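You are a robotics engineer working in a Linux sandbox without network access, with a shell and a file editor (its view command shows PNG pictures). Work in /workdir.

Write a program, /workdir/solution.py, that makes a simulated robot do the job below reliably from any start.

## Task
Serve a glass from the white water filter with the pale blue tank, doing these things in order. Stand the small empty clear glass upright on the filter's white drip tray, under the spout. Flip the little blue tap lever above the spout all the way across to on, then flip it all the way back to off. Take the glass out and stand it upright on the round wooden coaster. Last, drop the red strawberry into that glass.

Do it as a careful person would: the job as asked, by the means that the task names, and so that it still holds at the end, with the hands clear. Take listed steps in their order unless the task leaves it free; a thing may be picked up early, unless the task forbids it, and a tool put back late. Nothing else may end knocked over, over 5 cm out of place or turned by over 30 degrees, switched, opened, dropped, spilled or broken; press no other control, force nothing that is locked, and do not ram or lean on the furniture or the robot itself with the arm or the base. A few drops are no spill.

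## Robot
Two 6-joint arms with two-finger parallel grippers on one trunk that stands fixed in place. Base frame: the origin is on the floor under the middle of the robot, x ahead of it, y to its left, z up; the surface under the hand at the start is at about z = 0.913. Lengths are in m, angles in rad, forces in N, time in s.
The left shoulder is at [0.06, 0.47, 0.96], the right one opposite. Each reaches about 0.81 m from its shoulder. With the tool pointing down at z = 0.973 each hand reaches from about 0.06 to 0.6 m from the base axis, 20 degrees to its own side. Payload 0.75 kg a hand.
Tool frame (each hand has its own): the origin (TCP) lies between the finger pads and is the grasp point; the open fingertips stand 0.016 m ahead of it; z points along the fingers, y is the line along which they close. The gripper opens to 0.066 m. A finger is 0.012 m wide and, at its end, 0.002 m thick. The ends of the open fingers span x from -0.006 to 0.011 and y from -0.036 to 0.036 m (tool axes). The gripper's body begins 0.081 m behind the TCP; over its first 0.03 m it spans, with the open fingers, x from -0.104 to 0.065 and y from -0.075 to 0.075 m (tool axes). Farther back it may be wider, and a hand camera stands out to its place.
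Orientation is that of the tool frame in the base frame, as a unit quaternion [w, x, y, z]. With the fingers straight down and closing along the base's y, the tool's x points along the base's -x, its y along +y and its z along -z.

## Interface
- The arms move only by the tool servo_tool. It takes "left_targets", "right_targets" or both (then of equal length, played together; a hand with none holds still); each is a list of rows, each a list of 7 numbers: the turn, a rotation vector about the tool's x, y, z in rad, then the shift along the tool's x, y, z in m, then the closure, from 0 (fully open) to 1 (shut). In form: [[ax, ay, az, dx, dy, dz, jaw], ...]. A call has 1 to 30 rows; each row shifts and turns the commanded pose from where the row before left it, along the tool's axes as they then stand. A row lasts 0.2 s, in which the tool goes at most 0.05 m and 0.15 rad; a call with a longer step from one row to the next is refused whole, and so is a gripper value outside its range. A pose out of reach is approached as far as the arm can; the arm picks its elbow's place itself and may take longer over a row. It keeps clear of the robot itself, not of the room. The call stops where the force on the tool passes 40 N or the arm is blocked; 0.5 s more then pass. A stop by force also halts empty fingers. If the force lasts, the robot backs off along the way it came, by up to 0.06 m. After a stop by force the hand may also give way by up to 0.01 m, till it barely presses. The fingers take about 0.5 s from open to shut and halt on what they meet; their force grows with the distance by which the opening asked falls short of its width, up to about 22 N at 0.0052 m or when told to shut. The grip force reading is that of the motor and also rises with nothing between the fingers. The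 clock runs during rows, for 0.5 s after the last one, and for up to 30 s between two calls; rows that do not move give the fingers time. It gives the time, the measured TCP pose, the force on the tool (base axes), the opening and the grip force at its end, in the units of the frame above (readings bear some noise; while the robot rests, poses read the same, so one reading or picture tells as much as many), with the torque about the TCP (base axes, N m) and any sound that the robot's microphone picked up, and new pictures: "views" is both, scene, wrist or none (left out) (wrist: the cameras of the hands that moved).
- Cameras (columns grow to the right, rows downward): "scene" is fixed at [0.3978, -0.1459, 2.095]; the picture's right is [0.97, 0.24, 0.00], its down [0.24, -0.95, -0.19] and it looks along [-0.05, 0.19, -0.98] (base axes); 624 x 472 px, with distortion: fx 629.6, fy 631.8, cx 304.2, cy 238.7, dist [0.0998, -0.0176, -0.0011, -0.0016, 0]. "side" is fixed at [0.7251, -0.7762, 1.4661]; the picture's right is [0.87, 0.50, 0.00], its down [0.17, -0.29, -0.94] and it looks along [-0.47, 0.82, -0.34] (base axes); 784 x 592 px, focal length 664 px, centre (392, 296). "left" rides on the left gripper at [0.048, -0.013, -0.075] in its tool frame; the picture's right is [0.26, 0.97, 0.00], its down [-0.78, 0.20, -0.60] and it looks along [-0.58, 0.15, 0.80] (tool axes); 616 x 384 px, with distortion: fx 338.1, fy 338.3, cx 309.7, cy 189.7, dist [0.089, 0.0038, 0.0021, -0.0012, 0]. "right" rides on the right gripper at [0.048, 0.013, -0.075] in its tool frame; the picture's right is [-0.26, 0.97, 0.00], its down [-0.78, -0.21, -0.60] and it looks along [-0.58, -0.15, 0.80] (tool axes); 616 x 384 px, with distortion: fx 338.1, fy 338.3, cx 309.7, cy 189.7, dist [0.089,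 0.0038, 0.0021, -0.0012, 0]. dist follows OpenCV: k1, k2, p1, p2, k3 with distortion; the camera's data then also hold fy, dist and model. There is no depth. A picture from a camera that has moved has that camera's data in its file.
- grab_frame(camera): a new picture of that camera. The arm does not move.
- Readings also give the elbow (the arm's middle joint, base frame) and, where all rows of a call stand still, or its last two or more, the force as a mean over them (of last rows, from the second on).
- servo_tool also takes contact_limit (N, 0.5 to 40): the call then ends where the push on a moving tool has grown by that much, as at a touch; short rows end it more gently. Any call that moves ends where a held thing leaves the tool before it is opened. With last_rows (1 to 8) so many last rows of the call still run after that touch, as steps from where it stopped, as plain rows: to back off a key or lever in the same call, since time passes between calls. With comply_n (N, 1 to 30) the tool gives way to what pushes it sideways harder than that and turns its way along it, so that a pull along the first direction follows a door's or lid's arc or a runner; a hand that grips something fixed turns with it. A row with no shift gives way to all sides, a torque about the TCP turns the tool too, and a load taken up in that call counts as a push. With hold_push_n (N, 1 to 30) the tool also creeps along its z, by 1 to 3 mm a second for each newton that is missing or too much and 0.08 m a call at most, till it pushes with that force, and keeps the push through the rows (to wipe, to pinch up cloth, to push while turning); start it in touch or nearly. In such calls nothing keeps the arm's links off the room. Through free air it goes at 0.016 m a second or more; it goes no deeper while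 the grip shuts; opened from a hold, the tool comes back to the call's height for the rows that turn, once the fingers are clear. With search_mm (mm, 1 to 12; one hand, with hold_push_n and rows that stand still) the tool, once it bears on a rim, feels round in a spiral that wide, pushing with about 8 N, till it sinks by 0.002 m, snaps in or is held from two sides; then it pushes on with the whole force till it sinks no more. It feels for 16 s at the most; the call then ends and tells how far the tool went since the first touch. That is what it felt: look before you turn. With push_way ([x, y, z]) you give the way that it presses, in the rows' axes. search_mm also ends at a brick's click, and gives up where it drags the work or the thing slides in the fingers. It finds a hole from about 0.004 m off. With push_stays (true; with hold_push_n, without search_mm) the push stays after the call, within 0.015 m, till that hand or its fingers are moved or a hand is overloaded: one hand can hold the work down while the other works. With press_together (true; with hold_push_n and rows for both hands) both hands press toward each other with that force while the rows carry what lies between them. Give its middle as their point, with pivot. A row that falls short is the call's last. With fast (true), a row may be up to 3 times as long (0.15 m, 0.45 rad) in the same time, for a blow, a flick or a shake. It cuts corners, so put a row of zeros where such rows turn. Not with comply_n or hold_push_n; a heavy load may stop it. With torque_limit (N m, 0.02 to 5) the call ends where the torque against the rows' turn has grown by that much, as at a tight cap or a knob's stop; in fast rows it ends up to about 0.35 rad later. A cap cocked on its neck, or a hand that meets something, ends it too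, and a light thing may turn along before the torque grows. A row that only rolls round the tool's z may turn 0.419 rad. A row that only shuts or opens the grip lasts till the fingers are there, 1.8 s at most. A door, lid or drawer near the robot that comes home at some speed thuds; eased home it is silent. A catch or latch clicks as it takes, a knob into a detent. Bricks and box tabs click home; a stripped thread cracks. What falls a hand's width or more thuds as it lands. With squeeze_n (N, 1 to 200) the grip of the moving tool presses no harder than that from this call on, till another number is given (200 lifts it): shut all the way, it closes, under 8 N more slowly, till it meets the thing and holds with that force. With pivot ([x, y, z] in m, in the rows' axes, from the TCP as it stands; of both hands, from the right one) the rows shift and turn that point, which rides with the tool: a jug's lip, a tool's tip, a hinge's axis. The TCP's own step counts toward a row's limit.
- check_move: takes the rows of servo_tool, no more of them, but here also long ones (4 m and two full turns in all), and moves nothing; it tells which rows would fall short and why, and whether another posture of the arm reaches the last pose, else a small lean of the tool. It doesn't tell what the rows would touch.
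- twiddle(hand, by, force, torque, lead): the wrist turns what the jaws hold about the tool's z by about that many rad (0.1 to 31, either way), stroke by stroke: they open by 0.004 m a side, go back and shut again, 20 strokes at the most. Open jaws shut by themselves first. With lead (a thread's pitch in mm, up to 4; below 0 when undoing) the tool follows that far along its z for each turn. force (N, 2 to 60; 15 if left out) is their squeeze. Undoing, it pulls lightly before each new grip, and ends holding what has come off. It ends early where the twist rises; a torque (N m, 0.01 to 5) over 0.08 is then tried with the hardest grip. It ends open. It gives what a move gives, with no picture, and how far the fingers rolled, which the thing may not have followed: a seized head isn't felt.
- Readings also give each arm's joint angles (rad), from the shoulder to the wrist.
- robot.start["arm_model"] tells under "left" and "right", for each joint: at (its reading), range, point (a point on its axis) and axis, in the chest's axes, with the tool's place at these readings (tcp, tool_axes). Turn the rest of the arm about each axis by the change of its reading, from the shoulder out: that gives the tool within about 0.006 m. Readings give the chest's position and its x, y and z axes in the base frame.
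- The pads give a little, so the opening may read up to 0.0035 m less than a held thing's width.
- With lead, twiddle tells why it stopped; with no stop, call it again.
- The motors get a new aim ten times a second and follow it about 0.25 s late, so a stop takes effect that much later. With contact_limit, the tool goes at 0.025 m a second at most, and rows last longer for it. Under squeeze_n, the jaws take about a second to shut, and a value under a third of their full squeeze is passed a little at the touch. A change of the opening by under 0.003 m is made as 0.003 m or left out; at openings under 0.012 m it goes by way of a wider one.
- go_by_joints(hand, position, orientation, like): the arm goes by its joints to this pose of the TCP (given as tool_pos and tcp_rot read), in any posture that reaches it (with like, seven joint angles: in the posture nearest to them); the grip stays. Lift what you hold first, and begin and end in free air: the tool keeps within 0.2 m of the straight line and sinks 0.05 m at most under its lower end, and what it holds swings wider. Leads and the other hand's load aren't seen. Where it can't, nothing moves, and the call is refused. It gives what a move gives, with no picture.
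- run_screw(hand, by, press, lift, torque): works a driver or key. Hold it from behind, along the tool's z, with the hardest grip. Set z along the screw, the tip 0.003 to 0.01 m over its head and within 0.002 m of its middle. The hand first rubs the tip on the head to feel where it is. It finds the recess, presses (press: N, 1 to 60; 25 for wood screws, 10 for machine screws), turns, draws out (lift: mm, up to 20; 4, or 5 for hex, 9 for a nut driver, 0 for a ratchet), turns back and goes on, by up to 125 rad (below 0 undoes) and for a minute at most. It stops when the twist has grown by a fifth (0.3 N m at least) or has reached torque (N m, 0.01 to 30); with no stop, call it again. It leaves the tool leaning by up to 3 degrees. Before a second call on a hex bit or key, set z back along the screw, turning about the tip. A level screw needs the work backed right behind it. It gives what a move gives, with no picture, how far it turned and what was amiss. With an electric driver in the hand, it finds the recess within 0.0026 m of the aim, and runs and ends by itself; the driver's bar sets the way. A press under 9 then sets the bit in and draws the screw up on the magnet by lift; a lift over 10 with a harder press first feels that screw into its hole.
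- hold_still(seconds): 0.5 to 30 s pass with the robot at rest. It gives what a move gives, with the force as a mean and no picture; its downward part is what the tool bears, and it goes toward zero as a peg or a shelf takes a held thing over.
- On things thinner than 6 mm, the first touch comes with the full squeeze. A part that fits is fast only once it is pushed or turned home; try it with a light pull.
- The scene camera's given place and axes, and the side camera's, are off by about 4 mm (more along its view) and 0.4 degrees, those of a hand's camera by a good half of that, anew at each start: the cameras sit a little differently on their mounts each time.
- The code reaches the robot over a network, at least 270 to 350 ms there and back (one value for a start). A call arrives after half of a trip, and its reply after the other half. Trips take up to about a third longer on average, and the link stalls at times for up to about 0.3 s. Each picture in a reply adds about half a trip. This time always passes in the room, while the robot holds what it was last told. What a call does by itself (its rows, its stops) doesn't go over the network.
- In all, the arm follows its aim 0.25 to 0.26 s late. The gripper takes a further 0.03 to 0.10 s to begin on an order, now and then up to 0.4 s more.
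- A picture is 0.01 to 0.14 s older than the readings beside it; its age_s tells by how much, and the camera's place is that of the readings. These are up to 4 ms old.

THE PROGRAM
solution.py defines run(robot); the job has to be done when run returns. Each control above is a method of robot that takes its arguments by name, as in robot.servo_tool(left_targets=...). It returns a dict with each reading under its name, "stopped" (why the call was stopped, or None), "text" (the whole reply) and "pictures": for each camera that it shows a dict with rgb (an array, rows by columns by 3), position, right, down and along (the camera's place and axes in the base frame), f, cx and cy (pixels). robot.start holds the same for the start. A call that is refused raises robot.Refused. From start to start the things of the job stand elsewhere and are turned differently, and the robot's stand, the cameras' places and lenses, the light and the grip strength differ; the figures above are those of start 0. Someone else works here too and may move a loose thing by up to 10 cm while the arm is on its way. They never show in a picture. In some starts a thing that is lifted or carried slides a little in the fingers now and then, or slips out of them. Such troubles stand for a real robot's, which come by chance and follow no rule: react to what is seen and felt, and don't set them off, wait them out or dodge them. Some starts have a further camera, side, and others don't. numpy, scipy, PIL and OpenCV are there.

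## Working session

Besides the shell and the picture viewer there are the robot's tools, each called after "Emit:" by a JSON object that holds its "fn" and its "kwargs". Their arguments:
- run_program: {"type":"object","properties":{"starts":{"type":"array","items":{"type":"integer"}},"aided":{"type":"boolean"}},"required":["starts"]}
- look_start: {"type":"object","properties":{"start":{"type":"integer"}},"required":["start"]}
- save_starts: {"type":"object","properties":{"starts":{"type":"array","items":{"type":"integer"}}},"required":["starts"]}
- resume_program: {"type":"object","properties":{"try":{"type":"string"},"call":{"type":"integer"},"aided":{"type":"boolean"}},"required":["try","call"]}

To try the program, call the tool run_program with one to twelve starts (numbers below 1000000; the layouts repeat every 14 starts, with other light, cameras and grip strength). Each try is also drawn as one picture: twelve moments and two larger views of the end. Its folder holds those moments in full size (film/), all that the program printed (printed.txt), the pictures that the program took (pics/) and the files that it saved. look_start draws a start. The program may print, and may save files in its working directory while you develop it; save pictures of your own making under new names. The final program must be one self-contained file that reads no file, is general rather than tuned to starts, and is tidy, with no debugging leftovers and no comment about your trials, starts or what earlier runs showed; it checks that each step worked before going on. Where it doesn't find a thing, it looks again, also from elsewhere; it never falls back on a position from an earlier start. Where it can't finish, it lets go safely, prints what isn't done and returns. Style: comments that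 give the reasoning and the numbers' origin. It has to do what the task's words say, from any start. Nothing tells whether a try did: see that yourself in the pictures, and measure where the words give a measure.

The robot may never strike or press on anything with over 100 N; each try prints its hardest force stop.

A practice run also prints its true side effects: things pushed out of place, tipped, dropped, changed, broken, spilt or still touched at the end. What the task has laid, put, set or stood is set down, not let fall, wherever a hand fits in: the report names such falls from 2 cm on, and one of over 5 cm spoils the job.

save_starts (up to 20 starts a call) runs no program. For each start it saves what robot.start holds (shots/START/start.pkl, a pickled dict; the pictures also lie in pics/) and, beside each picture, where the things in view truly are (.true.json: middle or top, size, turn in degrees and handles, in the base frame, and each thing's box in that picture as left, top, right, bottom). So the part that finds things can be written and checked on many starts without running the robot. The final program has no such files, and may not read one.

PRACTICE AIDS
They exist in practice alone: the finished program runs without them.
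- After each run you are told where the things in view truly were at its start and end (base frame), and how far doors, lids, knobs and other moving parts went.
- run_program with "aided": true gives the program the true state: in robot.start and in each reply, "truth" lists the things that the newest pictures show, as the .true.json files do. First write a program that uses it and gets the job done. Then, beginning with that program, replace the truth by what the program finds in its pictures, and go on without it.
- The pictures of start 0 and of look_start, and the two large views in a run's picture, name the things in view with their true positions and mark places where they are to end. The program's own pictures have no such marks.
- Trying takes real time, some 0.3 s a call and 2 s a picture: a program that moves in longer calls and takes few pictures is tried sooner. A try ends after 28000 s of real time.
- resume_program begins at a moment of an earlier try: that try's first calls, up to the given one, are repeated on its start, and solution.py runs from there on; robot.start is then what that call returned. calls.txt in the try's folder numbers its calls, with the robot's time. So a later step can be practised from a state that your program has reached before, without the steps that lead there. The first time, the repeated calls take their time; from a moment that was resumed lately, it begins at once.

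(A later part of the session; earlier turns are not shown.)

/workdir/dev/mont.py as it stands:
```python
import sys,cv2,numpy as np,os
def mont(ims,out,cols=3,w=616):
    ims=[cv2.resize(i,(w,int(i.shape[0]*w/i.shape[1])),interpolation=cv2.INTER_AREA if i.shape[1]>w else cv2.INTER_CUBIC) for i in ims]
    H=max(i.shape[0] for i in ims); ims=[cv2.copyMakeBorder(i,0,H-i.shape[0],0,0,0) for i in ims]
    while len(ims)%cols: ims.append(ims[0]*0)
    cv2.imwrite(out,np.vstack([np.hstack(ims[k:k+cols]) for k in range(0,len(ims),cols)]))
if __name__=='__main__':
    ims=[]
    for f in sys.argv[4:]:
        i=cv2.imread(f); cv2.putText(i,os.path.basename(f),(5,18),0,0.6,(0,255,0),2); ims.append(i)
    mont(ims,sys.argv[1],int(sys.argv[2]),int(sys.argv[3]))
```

```bash
cd /workdir && cat dev/trace.py dev/tr.sh dev/see.py dev/logs.py dev/reg.py dev/t_reg.py; ls; ls dev; ls runs 2>/dev/null | head -50
```

```text
import pickle, sys, time, traceback
np.set_printoptions(suppress=True, precision=1, linewidth=200)
_LOG=[]; _T=open('trace.txt','w')
def _p(*a): print(*a,file=_T,flush=True)
def _tr(h,name):
    for t in h.reply.get('truth',[]) or []:
        if t['name']==name: return t
def _wrap(cls,name,after=None,before=None):
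    f=getattr(cls,name)
    def g(*a,**k):
        if before: before(*a,**k)
        r=f(*a,**k)
        if after: after(r,*a,**k)
        return r
    setattr(cls,name,g)
def _mv(self,*poses,**k): self._goal=poses[-1]
def _look(v,job,h):
    A,p=h.true_pose(); rep=h.reply; goal=getattr(h,'_goal',None); h._goal=None; r=job.room
    who='<'.join(f.name for f in traceback.extract_stack()[-3:-9:-1] if f.name not in('g','run','<lambda>','<module>','_run_code','_run_module_as_main'))
    _LOG.append(dict(tag=who,side=h.side,key=int(v.rgb.sum()),position=v.position,axes=v.axes,lens=v.lens,dist=v.dist,free=v.free.copy()>0,pose=(A,p),width=h.width(),truth=rep.get('truth'),filter=(r.filter.origin,r.filter.yaw),glass=r.glass.foot,coaster=r.coaster.foot,berry=r.berry.foot,holding=job.holding))
    _LOG[-1]['free']=np.packbits(_LOG[-1]['free'])
    s='' if goal is None else f'miss {(p-goal[1])*1e3} {np.linalg.norm(turn_vector(A@goal[0].T))/DEG:.1f}'
    _p(f'#{len(_LOG)-1} {who} {h.side[0]} t{rep["clock"]:.0f}','' if v.matched else 'NOMATCH',f'p {np.round(p*1e3).astype(int)} err {h.error[:3]/DEG}{h.error[3:]*1e3}',s,f'F{np.linalg.norm(rep[h.side+"_force"]):.0f} w{h.width()*1e3:.1f}/{rep[h.side+"_gripper_force"]:.0f}',rep.get('heard') or '',(_tr(h,'water filter tap') or {}).get('now','') if 'lever' in who else '')
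_wrap(Hand,'move',before=_mv); _wrap(Job,'look',after=_look)
_last={}
def _note(name):
    f=globals()[name]
    def g(*a,**k):
        r=f(*a,**k); _last.setdefault(name,[]).append(r); return r
    globals()[name]=g
_note('fit_rim'); _note('find_outline')
def _clear(*a,**k): _last.clear()
def _d(a,b): return None if a is None else (a-b)[:2]*1e3
_wrap(Job,'spot_glass',before=_clear,after=lambda r,j,v,near,reach:_p('    glass',_d(r,near),[round(x[0],2) for x in _last.get('fit_rim',[])],'q',np.round(getattr(j,'_q',0),2)))
_wrap(Job,'spot',before=_clear,after=lambda r,j,t,v,near,*a:t is j.room.glass or _p('   ',t.name,_d(r,near),[round(x[0][0],2) for x in _last['find_outline']]))
_wrap(Job,'see_lever',before=_clear,after=lambda r,j,v,*a:_p('    lever',r,[round(x[0][0],2) for x in _last['find_outline']],j.room.filter.origin*1e3))
_wrap(Job,'check_hold',before=_clear,after=lambda r,j,v:_last and _p('    hold',round(_last['fit_rim'][0][0],2),j.grip.offset*1e3,'foot',j.room.glass.foot*1e3))
_wrap(Job,'follow_tray',after=lambda r,j,v:_p('    tray',r,j.room.filter.origin*1e3))
_wrap(Job,'pick',before=lambda j,g,yaw:_p('PICK',g.thing.name,g.hand.side,round(g.dip/DEG),round(yaw/DEG),g.thing.foot*1e3))
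_wrap(Job,'carry',before=lambda j,t,yaw,w:_p('CARRY',t()*1e3,round(yaw/DEG)))
_wrap(Job,'survey',after=lambda r,j:_p('SURVEY',j.room.filter.origin*1e3,round(j.room.filter.yaw/DEG,1),[(t.name,t.foot*1e3) for t in j.room.things()]))
_wrap(Hand,'swing',before=lambda h,q:_p('  swing',h.side[0],np.round(q/DEG).astype(int)))
_Tinit=Trouble.__init__
def _ti(self,*a): _Tinit(self,*a); _p('TROUBLE',*a)
Trouble.__init__=_ti
_run=run
def run(robot):
    try: _run(robot)
    finally: pickle.dump(_LOG,open('log.pkl','wb'))
#!/bin/bash
# usage: tr.sh run [from [to]]  : compact trace
sed -E 's/err \[[^]]*\]\[[^]]*\]//; s/ +/ /g; s/\[ /[/g; s/<[a-z_<]*//; s/array//g' /workdir/runs/$1*/trace.txt | grep -v '^ swing' | awk '/^ /{printf " |%s",$0;next}{printf "\n%s",$0}' | sed -n "${2:-1},${3:-\$}p" | cut -c1-${W:-190}
from logs import *
from mont import mont
import sys
L=load_log(sys.argv[1]); ims=[]
for k in sys.argv[2:]:
    l=L[int(k)]; v=view_of(l); im=v.rgb[...,::-1].copy()
    if l['glass'] is not None: draw(v,im,cylinder(l['glass']+UP*GLASS_H,GLASS_R,0))
    if l['coaster'] is not None: draw(v,im,cylinder(l['coaster']+UP*.006,COASTER_R,0),(255,0,0))
    draw(v,im,cylinder(at_height(l['filter'][0],TRAY_Z),GRILLE_R,0),(0,0,255))
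    cv2.putText(im,f"{k} {l['tag'][:30]}",(5,18),0,0.6,(0,255,0),2); ims.append(im)
n=len(ims); mont(ims,'/workdir/pics/a.png',min(n,3) if n<=9 else 4,616 if n<=2 else 500 if n<=9 else 420)
import pickle,numpy as np,cv2,glob
from sol import *
np.set_printoptions(suppress=True,linewidth=200,precision=1)
def load_log(r):
    import os
    f=glob.glob(f'/workdir/runs/{r}*/log.pkl')[0]; L=pickle.load(open(f,'rb'))
    if L and 'key' in L[0]:
        P={}
        for p in glob.glob(os.path.dirname(f)+'/pics/*.png'):
            i=cv2.imread(p)[...,::-1].copy(); P[int(i.sum())]=i
        for l in L:
            l['rgb']=P[l['key']]; l['free']=np.unpackbits(l['free']).reshape(l['rgb'].shape[:2])*np.uint8(255)
    return L
def view_of(l):
    v=View.__new__(View)
    for k in ('position','axes','lens','dist','free'): setattr(v,k,l[k].copy())
    v.rgb=l['rgb']; return v
def draw(v,im,pts,col=(0,255,0)):
    for u in v.pixels(pts).reshape(-1,2): cv2.circle(im,(int(round(u[0])),int(round(u[1]))),1,col,-1)
def shaded(v):
    im=v.rgb[...,::-1].copy(); im[v.free==0]=im[v.free==0]//2+np.uint8([60,0,60]); return im
from logs import *
import json,re,os,time,copy
def pic(f):
    p=json.load(open(f+'.json')); p['rgb']=cv2.imread(f+'.png')[...,::-1].copy(); return p
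class R:
    def __init__(s,run):
        s.d=f'/workdir/runs/{run}/'; s.start=pickle.load(open('/workdir/shots/%d/start.pkl'%(int(run.split('start')[1])%14),'rb'))
    def grab_frame(s,camera): return {'pictures':{camera:pic(s.d+'pics/001_scene')}}
def cases(run):
    """yields k,l,job,hand,view(with finger mask),prior error,logged error,near"""
    r=R(run); j=Job(r); j.survey(); L=load_log(run); E={}; sw=set('lr'); near={}
    for line in open(r.d+'trace.txt'):
        if line.startswith('  swing'): sw.add(line.split()[1])
        m=re.match(r'#(\d+) .*? ([lr]) t\d+ .*err \[(.*?)\]\[(.*?)\]',line)
        if m: E[int(m[1])]=np.r_[np.array(m[3].split(),float)*DEG,np.array(m[4].split(),float)/1e3]; near[int(m[1])]=m[2] not in sw; sw.discard(m[2])
    prev={'left':np.zeros(6),'right':np.zeros(6)}
    for k,l in enumerate(L):
        h=j.hands[l['side']=='right']; A,p=l['pose']; e=E[k]
        h.read_pose=lambda A=A,p=p,e=e:(A@turn(e[:3]).T,p-e[3:]); h.mount=(A.T@l['axes'],A.T@(l['position']-p)); h.error=prev[l['side']]
        j.room.filter=Filter(*l['filter'][0][:2],l['filter'][1]); j.room.glass.foot=l['glass']; j.room.coaster.foot=l['coaster']; j.room.berry.foot=l['berry']
        yield k,l,j,h,view_of(l),e,near[k]
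        prev[l['side']]=e
from reg import *
import sys
for run in sys.argv[1:]:
    n=f=0; T=0; out=[]
    for k,l,j,h,v,e,near in cases(run):
        t=time.time(); w=h.match(v,j.room.counter,j.room.outlines(),wide=True); T+=time.time()-t; n+=1
        if w is None: out.append(f'{k}:none(z{l["position"][2]*100-91.3:.0f})')
        elif np.linalg.norm(w[3:]-e[3:])>.003: out.append(f'{k}:{(w-e)[3:]*1e3}')
    print(run,n,f'{T/n:.2f}s',*out)
dev
pics
runs
shots
solution.py
src
start0
E0.npy
build.sh
dev_list.py
dev_side.py
e1.py
e2.py
e3.py
e4.py
e5.py
fing.npz
fing.py
fing2.py
fing3.py
fit.py
fit2.py
g1.py
geo.py
hy.pkl
hy2.pkl
lib0.py
logs.py
mont.py
reg.py
see.py
shots.py
sol.py
t_cal.py
t_co.py
t_g.py
t_lev.py
t_lg.py
t_lg2.py
t_lg3.py
t_out.py
t_plan.py
t_reach.py
t_reg.py
t_rim.py
t_scene.py
t_scene2.py
t_scene3.py
t_sv.py
t_w.py
t_w2.py
t_w3.py
tr.sh
trace.py
vis0.py
x0.py
x1.py
002_start0
003_start0
004_start1
004_start12
004_start7
007_start0
008_start0
009_start0
010_start0
011_start0
011_start2
012_start1
012_start2
012_start3
012_start4
012_start5
012_start6
013_start11
013_start13
013_start15
013_start26
013_start3
013_start4
014_start4
015_start10
015_start11
015_start12
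015_start13
015_start4
015_start7
015_start8
015_start9
```

```bash
cd /workdir && cat runs/015_start7/trace.txt | cut -c1-220 | tail -50; echo; cat runs/015_start10/trace.txt | cut -c1-220 | sed -n '/#19/,/#32/p'
```

```text
#5 close_in<pick<fetch<glass_to_tray l t20  p [572 143 985] err [ 4.5 -3.4 -5. ][14.5 22.1 -6.1] miss [-0.   0.5 -0.2] 0.2 F20 w65.9/0  
    glass [0.3 0.3] [0.63, 0.5, 0.04, 0.04] q 1.06
#6 close_in<pick<fetch<glass_to_tray l t22  p [582 144 976] err [ 4.3 -3.3 -5. ][14.8 21.6 -6. ] miss [ 0.3 -0.4 -0.1] 0.3 F19 w65.9/0  
    glass [ 2.5 -0.4] [0.61, 0.4, 0.0, 0.0] q 1.0
#7 pick<fetch<glass_to_tray l t25  p [584 145 976] err [ 4.4 -3.5 -4.9][16.  22.8 -6.1]  F13 w53.0/33  
    hold 0.5 [  4.5  -0.1 -59.3] foot [588.9 145.1 916.9]
CARRY [501.6 296.1 929. ] 10
#8 go_with_load<carry<fetch<glass_to_tray l t26  p [584 145 992] err [ 4.2 -3.9 -4.9][15.2 21.9 -8.7] miss [ -0.5   0.2 -10.9] 1.2 F12 w53.0/32  
    hold 0.58 [  2.8  -0.5 -58. ] foot [585.6 144.8 933.9]
    tray False [501.6 296.1   0. ]
#9 go_with_load<carry<fetch<glass_to_tray l t29  p [ 554  171 1002] err [ 4.6 -3.1 -5.1][16.2 21.8 -6.2] miss [ 1.5 -1.2  0.1] 0.8 F21 w53.0/32  
    hold 0.6 [  1.   -1.  -61.9] foot [555.4 170.6 939.7]
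    tray False [501.6 296.1   0. ]
#10 go_with_load<carry<fetch<glass_to_tray l t31  p [ 519  201 1005] err [ 4.8 -2.8 -5.2][15.3 21.5 -6.1] miss [-0.6 -0.  -0.1] 0.6 F20 w52.6/32  
    hold 0.64 [  0.2  -2.2 -59.5] foot [520.  198.7 945.8]
    tray False [501.6 296.1   0. ]
#11 go_with_load<carry<fetch<glass_to_tray l t33  p [ 493  232 1003] err [ 4.6 -2.2 -5.6][13.7 20.8 -6.9] miss [-2.2 -1.2 -0.2] 0.7 F18 w52.6/33  
    hold 0.71 [  0.5  -0.6 -61.5] foot [494.6 231.5 941.4]
    tray False [501.6 296.1   0. ]
#12 go_with_load<carry<fetch<glass_to_tray l t35  p [ 498  265 1006] err [ 4.7 -2.1 -5.7][12.8 20.6 -6.6] miss [-0.4  0.5  1. ] 0.7 F17 w52.6/32  
    hold 0.71 [  2.8  -0.4 -62.5] foot [500.6 264.2 943.5]
    tray True [501.6 295.1   0. ]
#13 go_with_load<carry<fetch<glass_to_tray l t37  p [ 498  296 1008] err [ 4.8 -2.1 -5.8][12.6 20.9 -5.3] miss [-1.   0.4  2.4] 0.0 F17 w52.6/32  
    hold 0.55 [  2.1  -1.1 -63.1] foot [500.2 295.7 945.3]
    tray True [500.6 296.1   0. ]
#14 go_with_load<set_down<glass_to_tray<<module> l t39 NOMATCH p [499 297 997] err [ 4.8 -2.1 -5.8][12.6 20.9 -5.3] miss [1.1 0.2 0.1] 0.2 F6 w52.6/32  
    hold 0.85 [  1.9  -1.1 -62.1] foot [501.6 296.2 935.1]
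#15 go_with_load<set_down<glass_to_tray<<module> l t41 NOMATCH p [499 297 989] err [ 4.8 -2.1 -5.8][12.6 20.9 -5.3] miss [0.6 0.3 2.1] 0.3 F7 w52.6/32  
    hold 0.71 [  1.1  -1.2 -61.7] foot [500.8 296.2 927.5]
#16 set_down<glass_to_tray<<module><_run_code l t45  p [ 423  284 1063] err [ 4.4 -3.3 -5.1][ 13.   20.2 -11.2] miss [ 0.5 -0.2 -3.4] 1.4 F10 w65.9/0  
    glass [0.4 3.5] [0.36, 0.39, 0.97, 0.42] q 1.83
  swing l [-52 -27 121  69  51  90]
  swing l [-31 -21 107  25  64  28]
  swing l [-11 -16  92 -19  76 -35]
  swing l [ 10 -10  78 -63  89 -97]
  swing l [ 10   5  78 -63  89 -97]
#17 come_near<reach_lever<work_lever<<module> l t55 NOMATCH p [ 494  383 1188] err [ 4.4 -3.3 -5.1][ 13.   20.2 -11.2]  F20 w65.9/0  -0.0
TROUBLE the wrist picture does not match the counter
#18 come_near<reach_lever<work_lever<<module> l t55 NOMATCH p [ 494  383 1188] err [ 4.4 -3.3 -5.1][ 13.   20.2 -11.2]  F20 w65.9/0  -0.0
TROUBLE the wrist picture does not match the counter
#19 come_near<reach_lever<work_lever<<module> l t55 NOMATCH p [ 494  383 1188] err [ 4.4 -3.3 -5.1][ 13.   20.2 -11.2]  F20 w65.9/0  -0.0
TROUBLE the wrist picture does not match the counter
#20 come_near<reach_lever<work_lever<<module> l t55 NOMATCH p [ 494  383 1188] err [ 4.4 -3.3 -5.1][ 13.   20.2 -11.2]  F20 w65.9/0  -0.0
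TROUBLE the wrist picture does not match the counter
#21 come_near<reach_lever<work_lever<<module> l t55 NOMATCH p [ 494  383 1188] err [ 4.4 -3.3 -5.1][ 13.   20.2 -11.2]  F20 w65.9/0  -0.0
TROUBLE the wrist picture does not match the counter
#22 come_near<reach_lever<work_lever<<module> l t55 NOMATCH p [ 494  383 1188] err [ 4.4 -3.3 -5.1][ 13.   20.2 -11.2]  F20 w65.9/0  -0.0
TROUBLE the wrist picture does not match the counter
  swing l [  5  -7  85 -31  99 -48]
  swing l [  0 -19  91   0 109   0]

#19 go_with_load<set_down<glass_to_tray<<module> r t69  p [494  99 995] err [ 0.4 -1.1  0.8][-4.2  0.3  0.4] miss [-1.3  1.4  6.3] 0.8 F9 w52.6/33  
    hold 0.8 [ -0.    1.1 -63.4] foot [494.   99.7 931.7]
#20 set_down<glass_to_tray<<module><_run_code r t74  p [ 455   32 1077] err [ 0.5 -0.8  0.7][-4.2  0.9 -1.3] miss [-1.4 -0.1  3.6] 0.5 F22 w65.5/0  
    glass [0.1 2.3] [0.44, 0.39, 0.96, 0.42] q 1.84
  swing r [ 32   9  80  17  52 100]
  swing r [16 -5 86  9 80 50]
  swing r [  0 -19  91   0 109   0]
  swing l [ -9  -7  83 -25  84 -58]
  swing l [ -18    6   75  -50   60 -117]
#21 come_near<reach_lever<work_lever<<module> l t84  p [ 497  197 1203] err [ 1.9  2.9 -3.7][-1.6  7.3 10.4]  F16 w66.0/0  -0.0
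    lever off [0.85, 0.63, 0.5] [495.4 101.7   0. ]
    glass [-0.1 -1.3] [0.47, 0.51, 0.94, 0.41] q 1.58
#22 close_in<reach_lever<work_lever<<module> l t88  p [ 504  149 1150] err [ 2.   2.7 -3.7][-1.2  6.8 10.1] miss [ 1.4  0.6 -1. ] 1.2 F15 w19.7/0  -0.0
    lever off [0.89, 0.61, 0.51] [495.4 101.7   0. ]
    glass [ 0.  -1.2] [0.43, 0.25, 0.73, 0.45] q 1.2
#23 close_in<reach_lever<work_lever<<module> l t90  p [ 513  126 1127] err [ 2.2  2.3 -3.8][-0.2  7.8  9.9] miss [1.6 0.9 0. ] 0.4 F10 w19.7/0  -0.0
    lever off [0.88, 0.58, 0.53] [495.4 101.3   0. ]
#24 close_in<reach_lever<work_lever<<module> l t92  p [ 517  111 1112] err [ 2.3  2.4 -3.9][0.1 8.  9.3] miss [ 0.2 -0.  -0.2] 0.2 F17 w19.7/0  -0.0
    lever off [0.91, 0.59, 0.55] [495.4 101.3   0. ]
#25 close_in<reach_lever<work_lever<<module> l t94  p [ 520  100 1101] err [ 2.4  2.4 -3.9][0.1 8.2 9. ] miss [ 0.  -1.1 -0.6] 0.3 F17 w19.7/0  -0.0
    lever off [0.85, 0.63, 0.51] [495.4 101.7   0. ]
#26 push_lever<flip_lever<work_lever<<module> l t95  p [ 506  101 1101] err [ 2.6  1.8 -4.2][0.7 8.7 7.9] miss [ 5.1  2.6 -3.9] 1.4 F24 w20.4/2 click 38.0
    lever on [0.48, 0.71, 0.88] [495.8 101.7   0. ]
#27 push_lever<flip_lever<work_lever<<module> l t99  p [ 533  107 1102] err [ 1.   1.4 -4.2][ 4.4 15.5  6.8] miss [-0.8  1.9 -0. ] 2.2 F24 w20.4/3 click -0.0
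    lever None [0.48, 0.24, 0.14] [495.8 101.7   0. ]
#28 flip_lever<work_lever<<module><_run_code l t101  p [ 502  135 1119] err [ 2.   2.2 -4.1][ 2.6 30.4  7.2] miss [-2.3 16.2 -0.4] 1.1 F19 w19.7/0  -0.0
    lever None [0.11, 0.1, 0.01] [495.8 101.7   0. ]
#29 close_in<flip_lever<work_lever<<module> l t103  p [ 500  101 1111] err [ 2.   2.5 -4. ][ 0.3 32.7  8.2] miss [-10.7  -1.1   8.8] 0.5 F33 w17.8/0  -0.0
    lever None [0.0, 0.0, 0.0] [495.8 101.7   0. ]
TROUBLE the lever is not to be seen
  swing l [ -22   10   71  -46   63 -120]
#30 come_near<reach_lever<work_lever<<module> l t108  p [ 486  160 1189] err [ 1.7  2.9 -3.6][-1.5  5.6 10.6] miss [ 12.7 -13.5   0.4] 0.3 F17 w19.7/0  -0.0
    lever None [0.34, 0.46, 0.33] [495.8 101.7   0. ]
TROUBLE the lever is not to be seen
  swing l [ -19    8   74  -47   65 -117]
#31 come_near<reach_lever<work_lever<<module> l t110  p [ 495  185 1178] err [ 1.9  3.  -3.5][-1.8  6.3 10.5]  F16 w19.7/0  -0.0
    lever off [0.83, 0.62, 0.48] [490.6  84.5   0. ]
#32 close_in<reach_lever<work_lever<<module> l t113  p [ 504  134 1147] err [ 1.9  2.7 -3.8][-1.6  6.7 10.2] miss [ 6.   2.7 -4.6] 1.3 F13 w19.7/0  -0.0
```

```bash
cd /workdir/dev && python3 see.py 015_start7 16 17 18 20 22 0
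```

```text
(no output)
```

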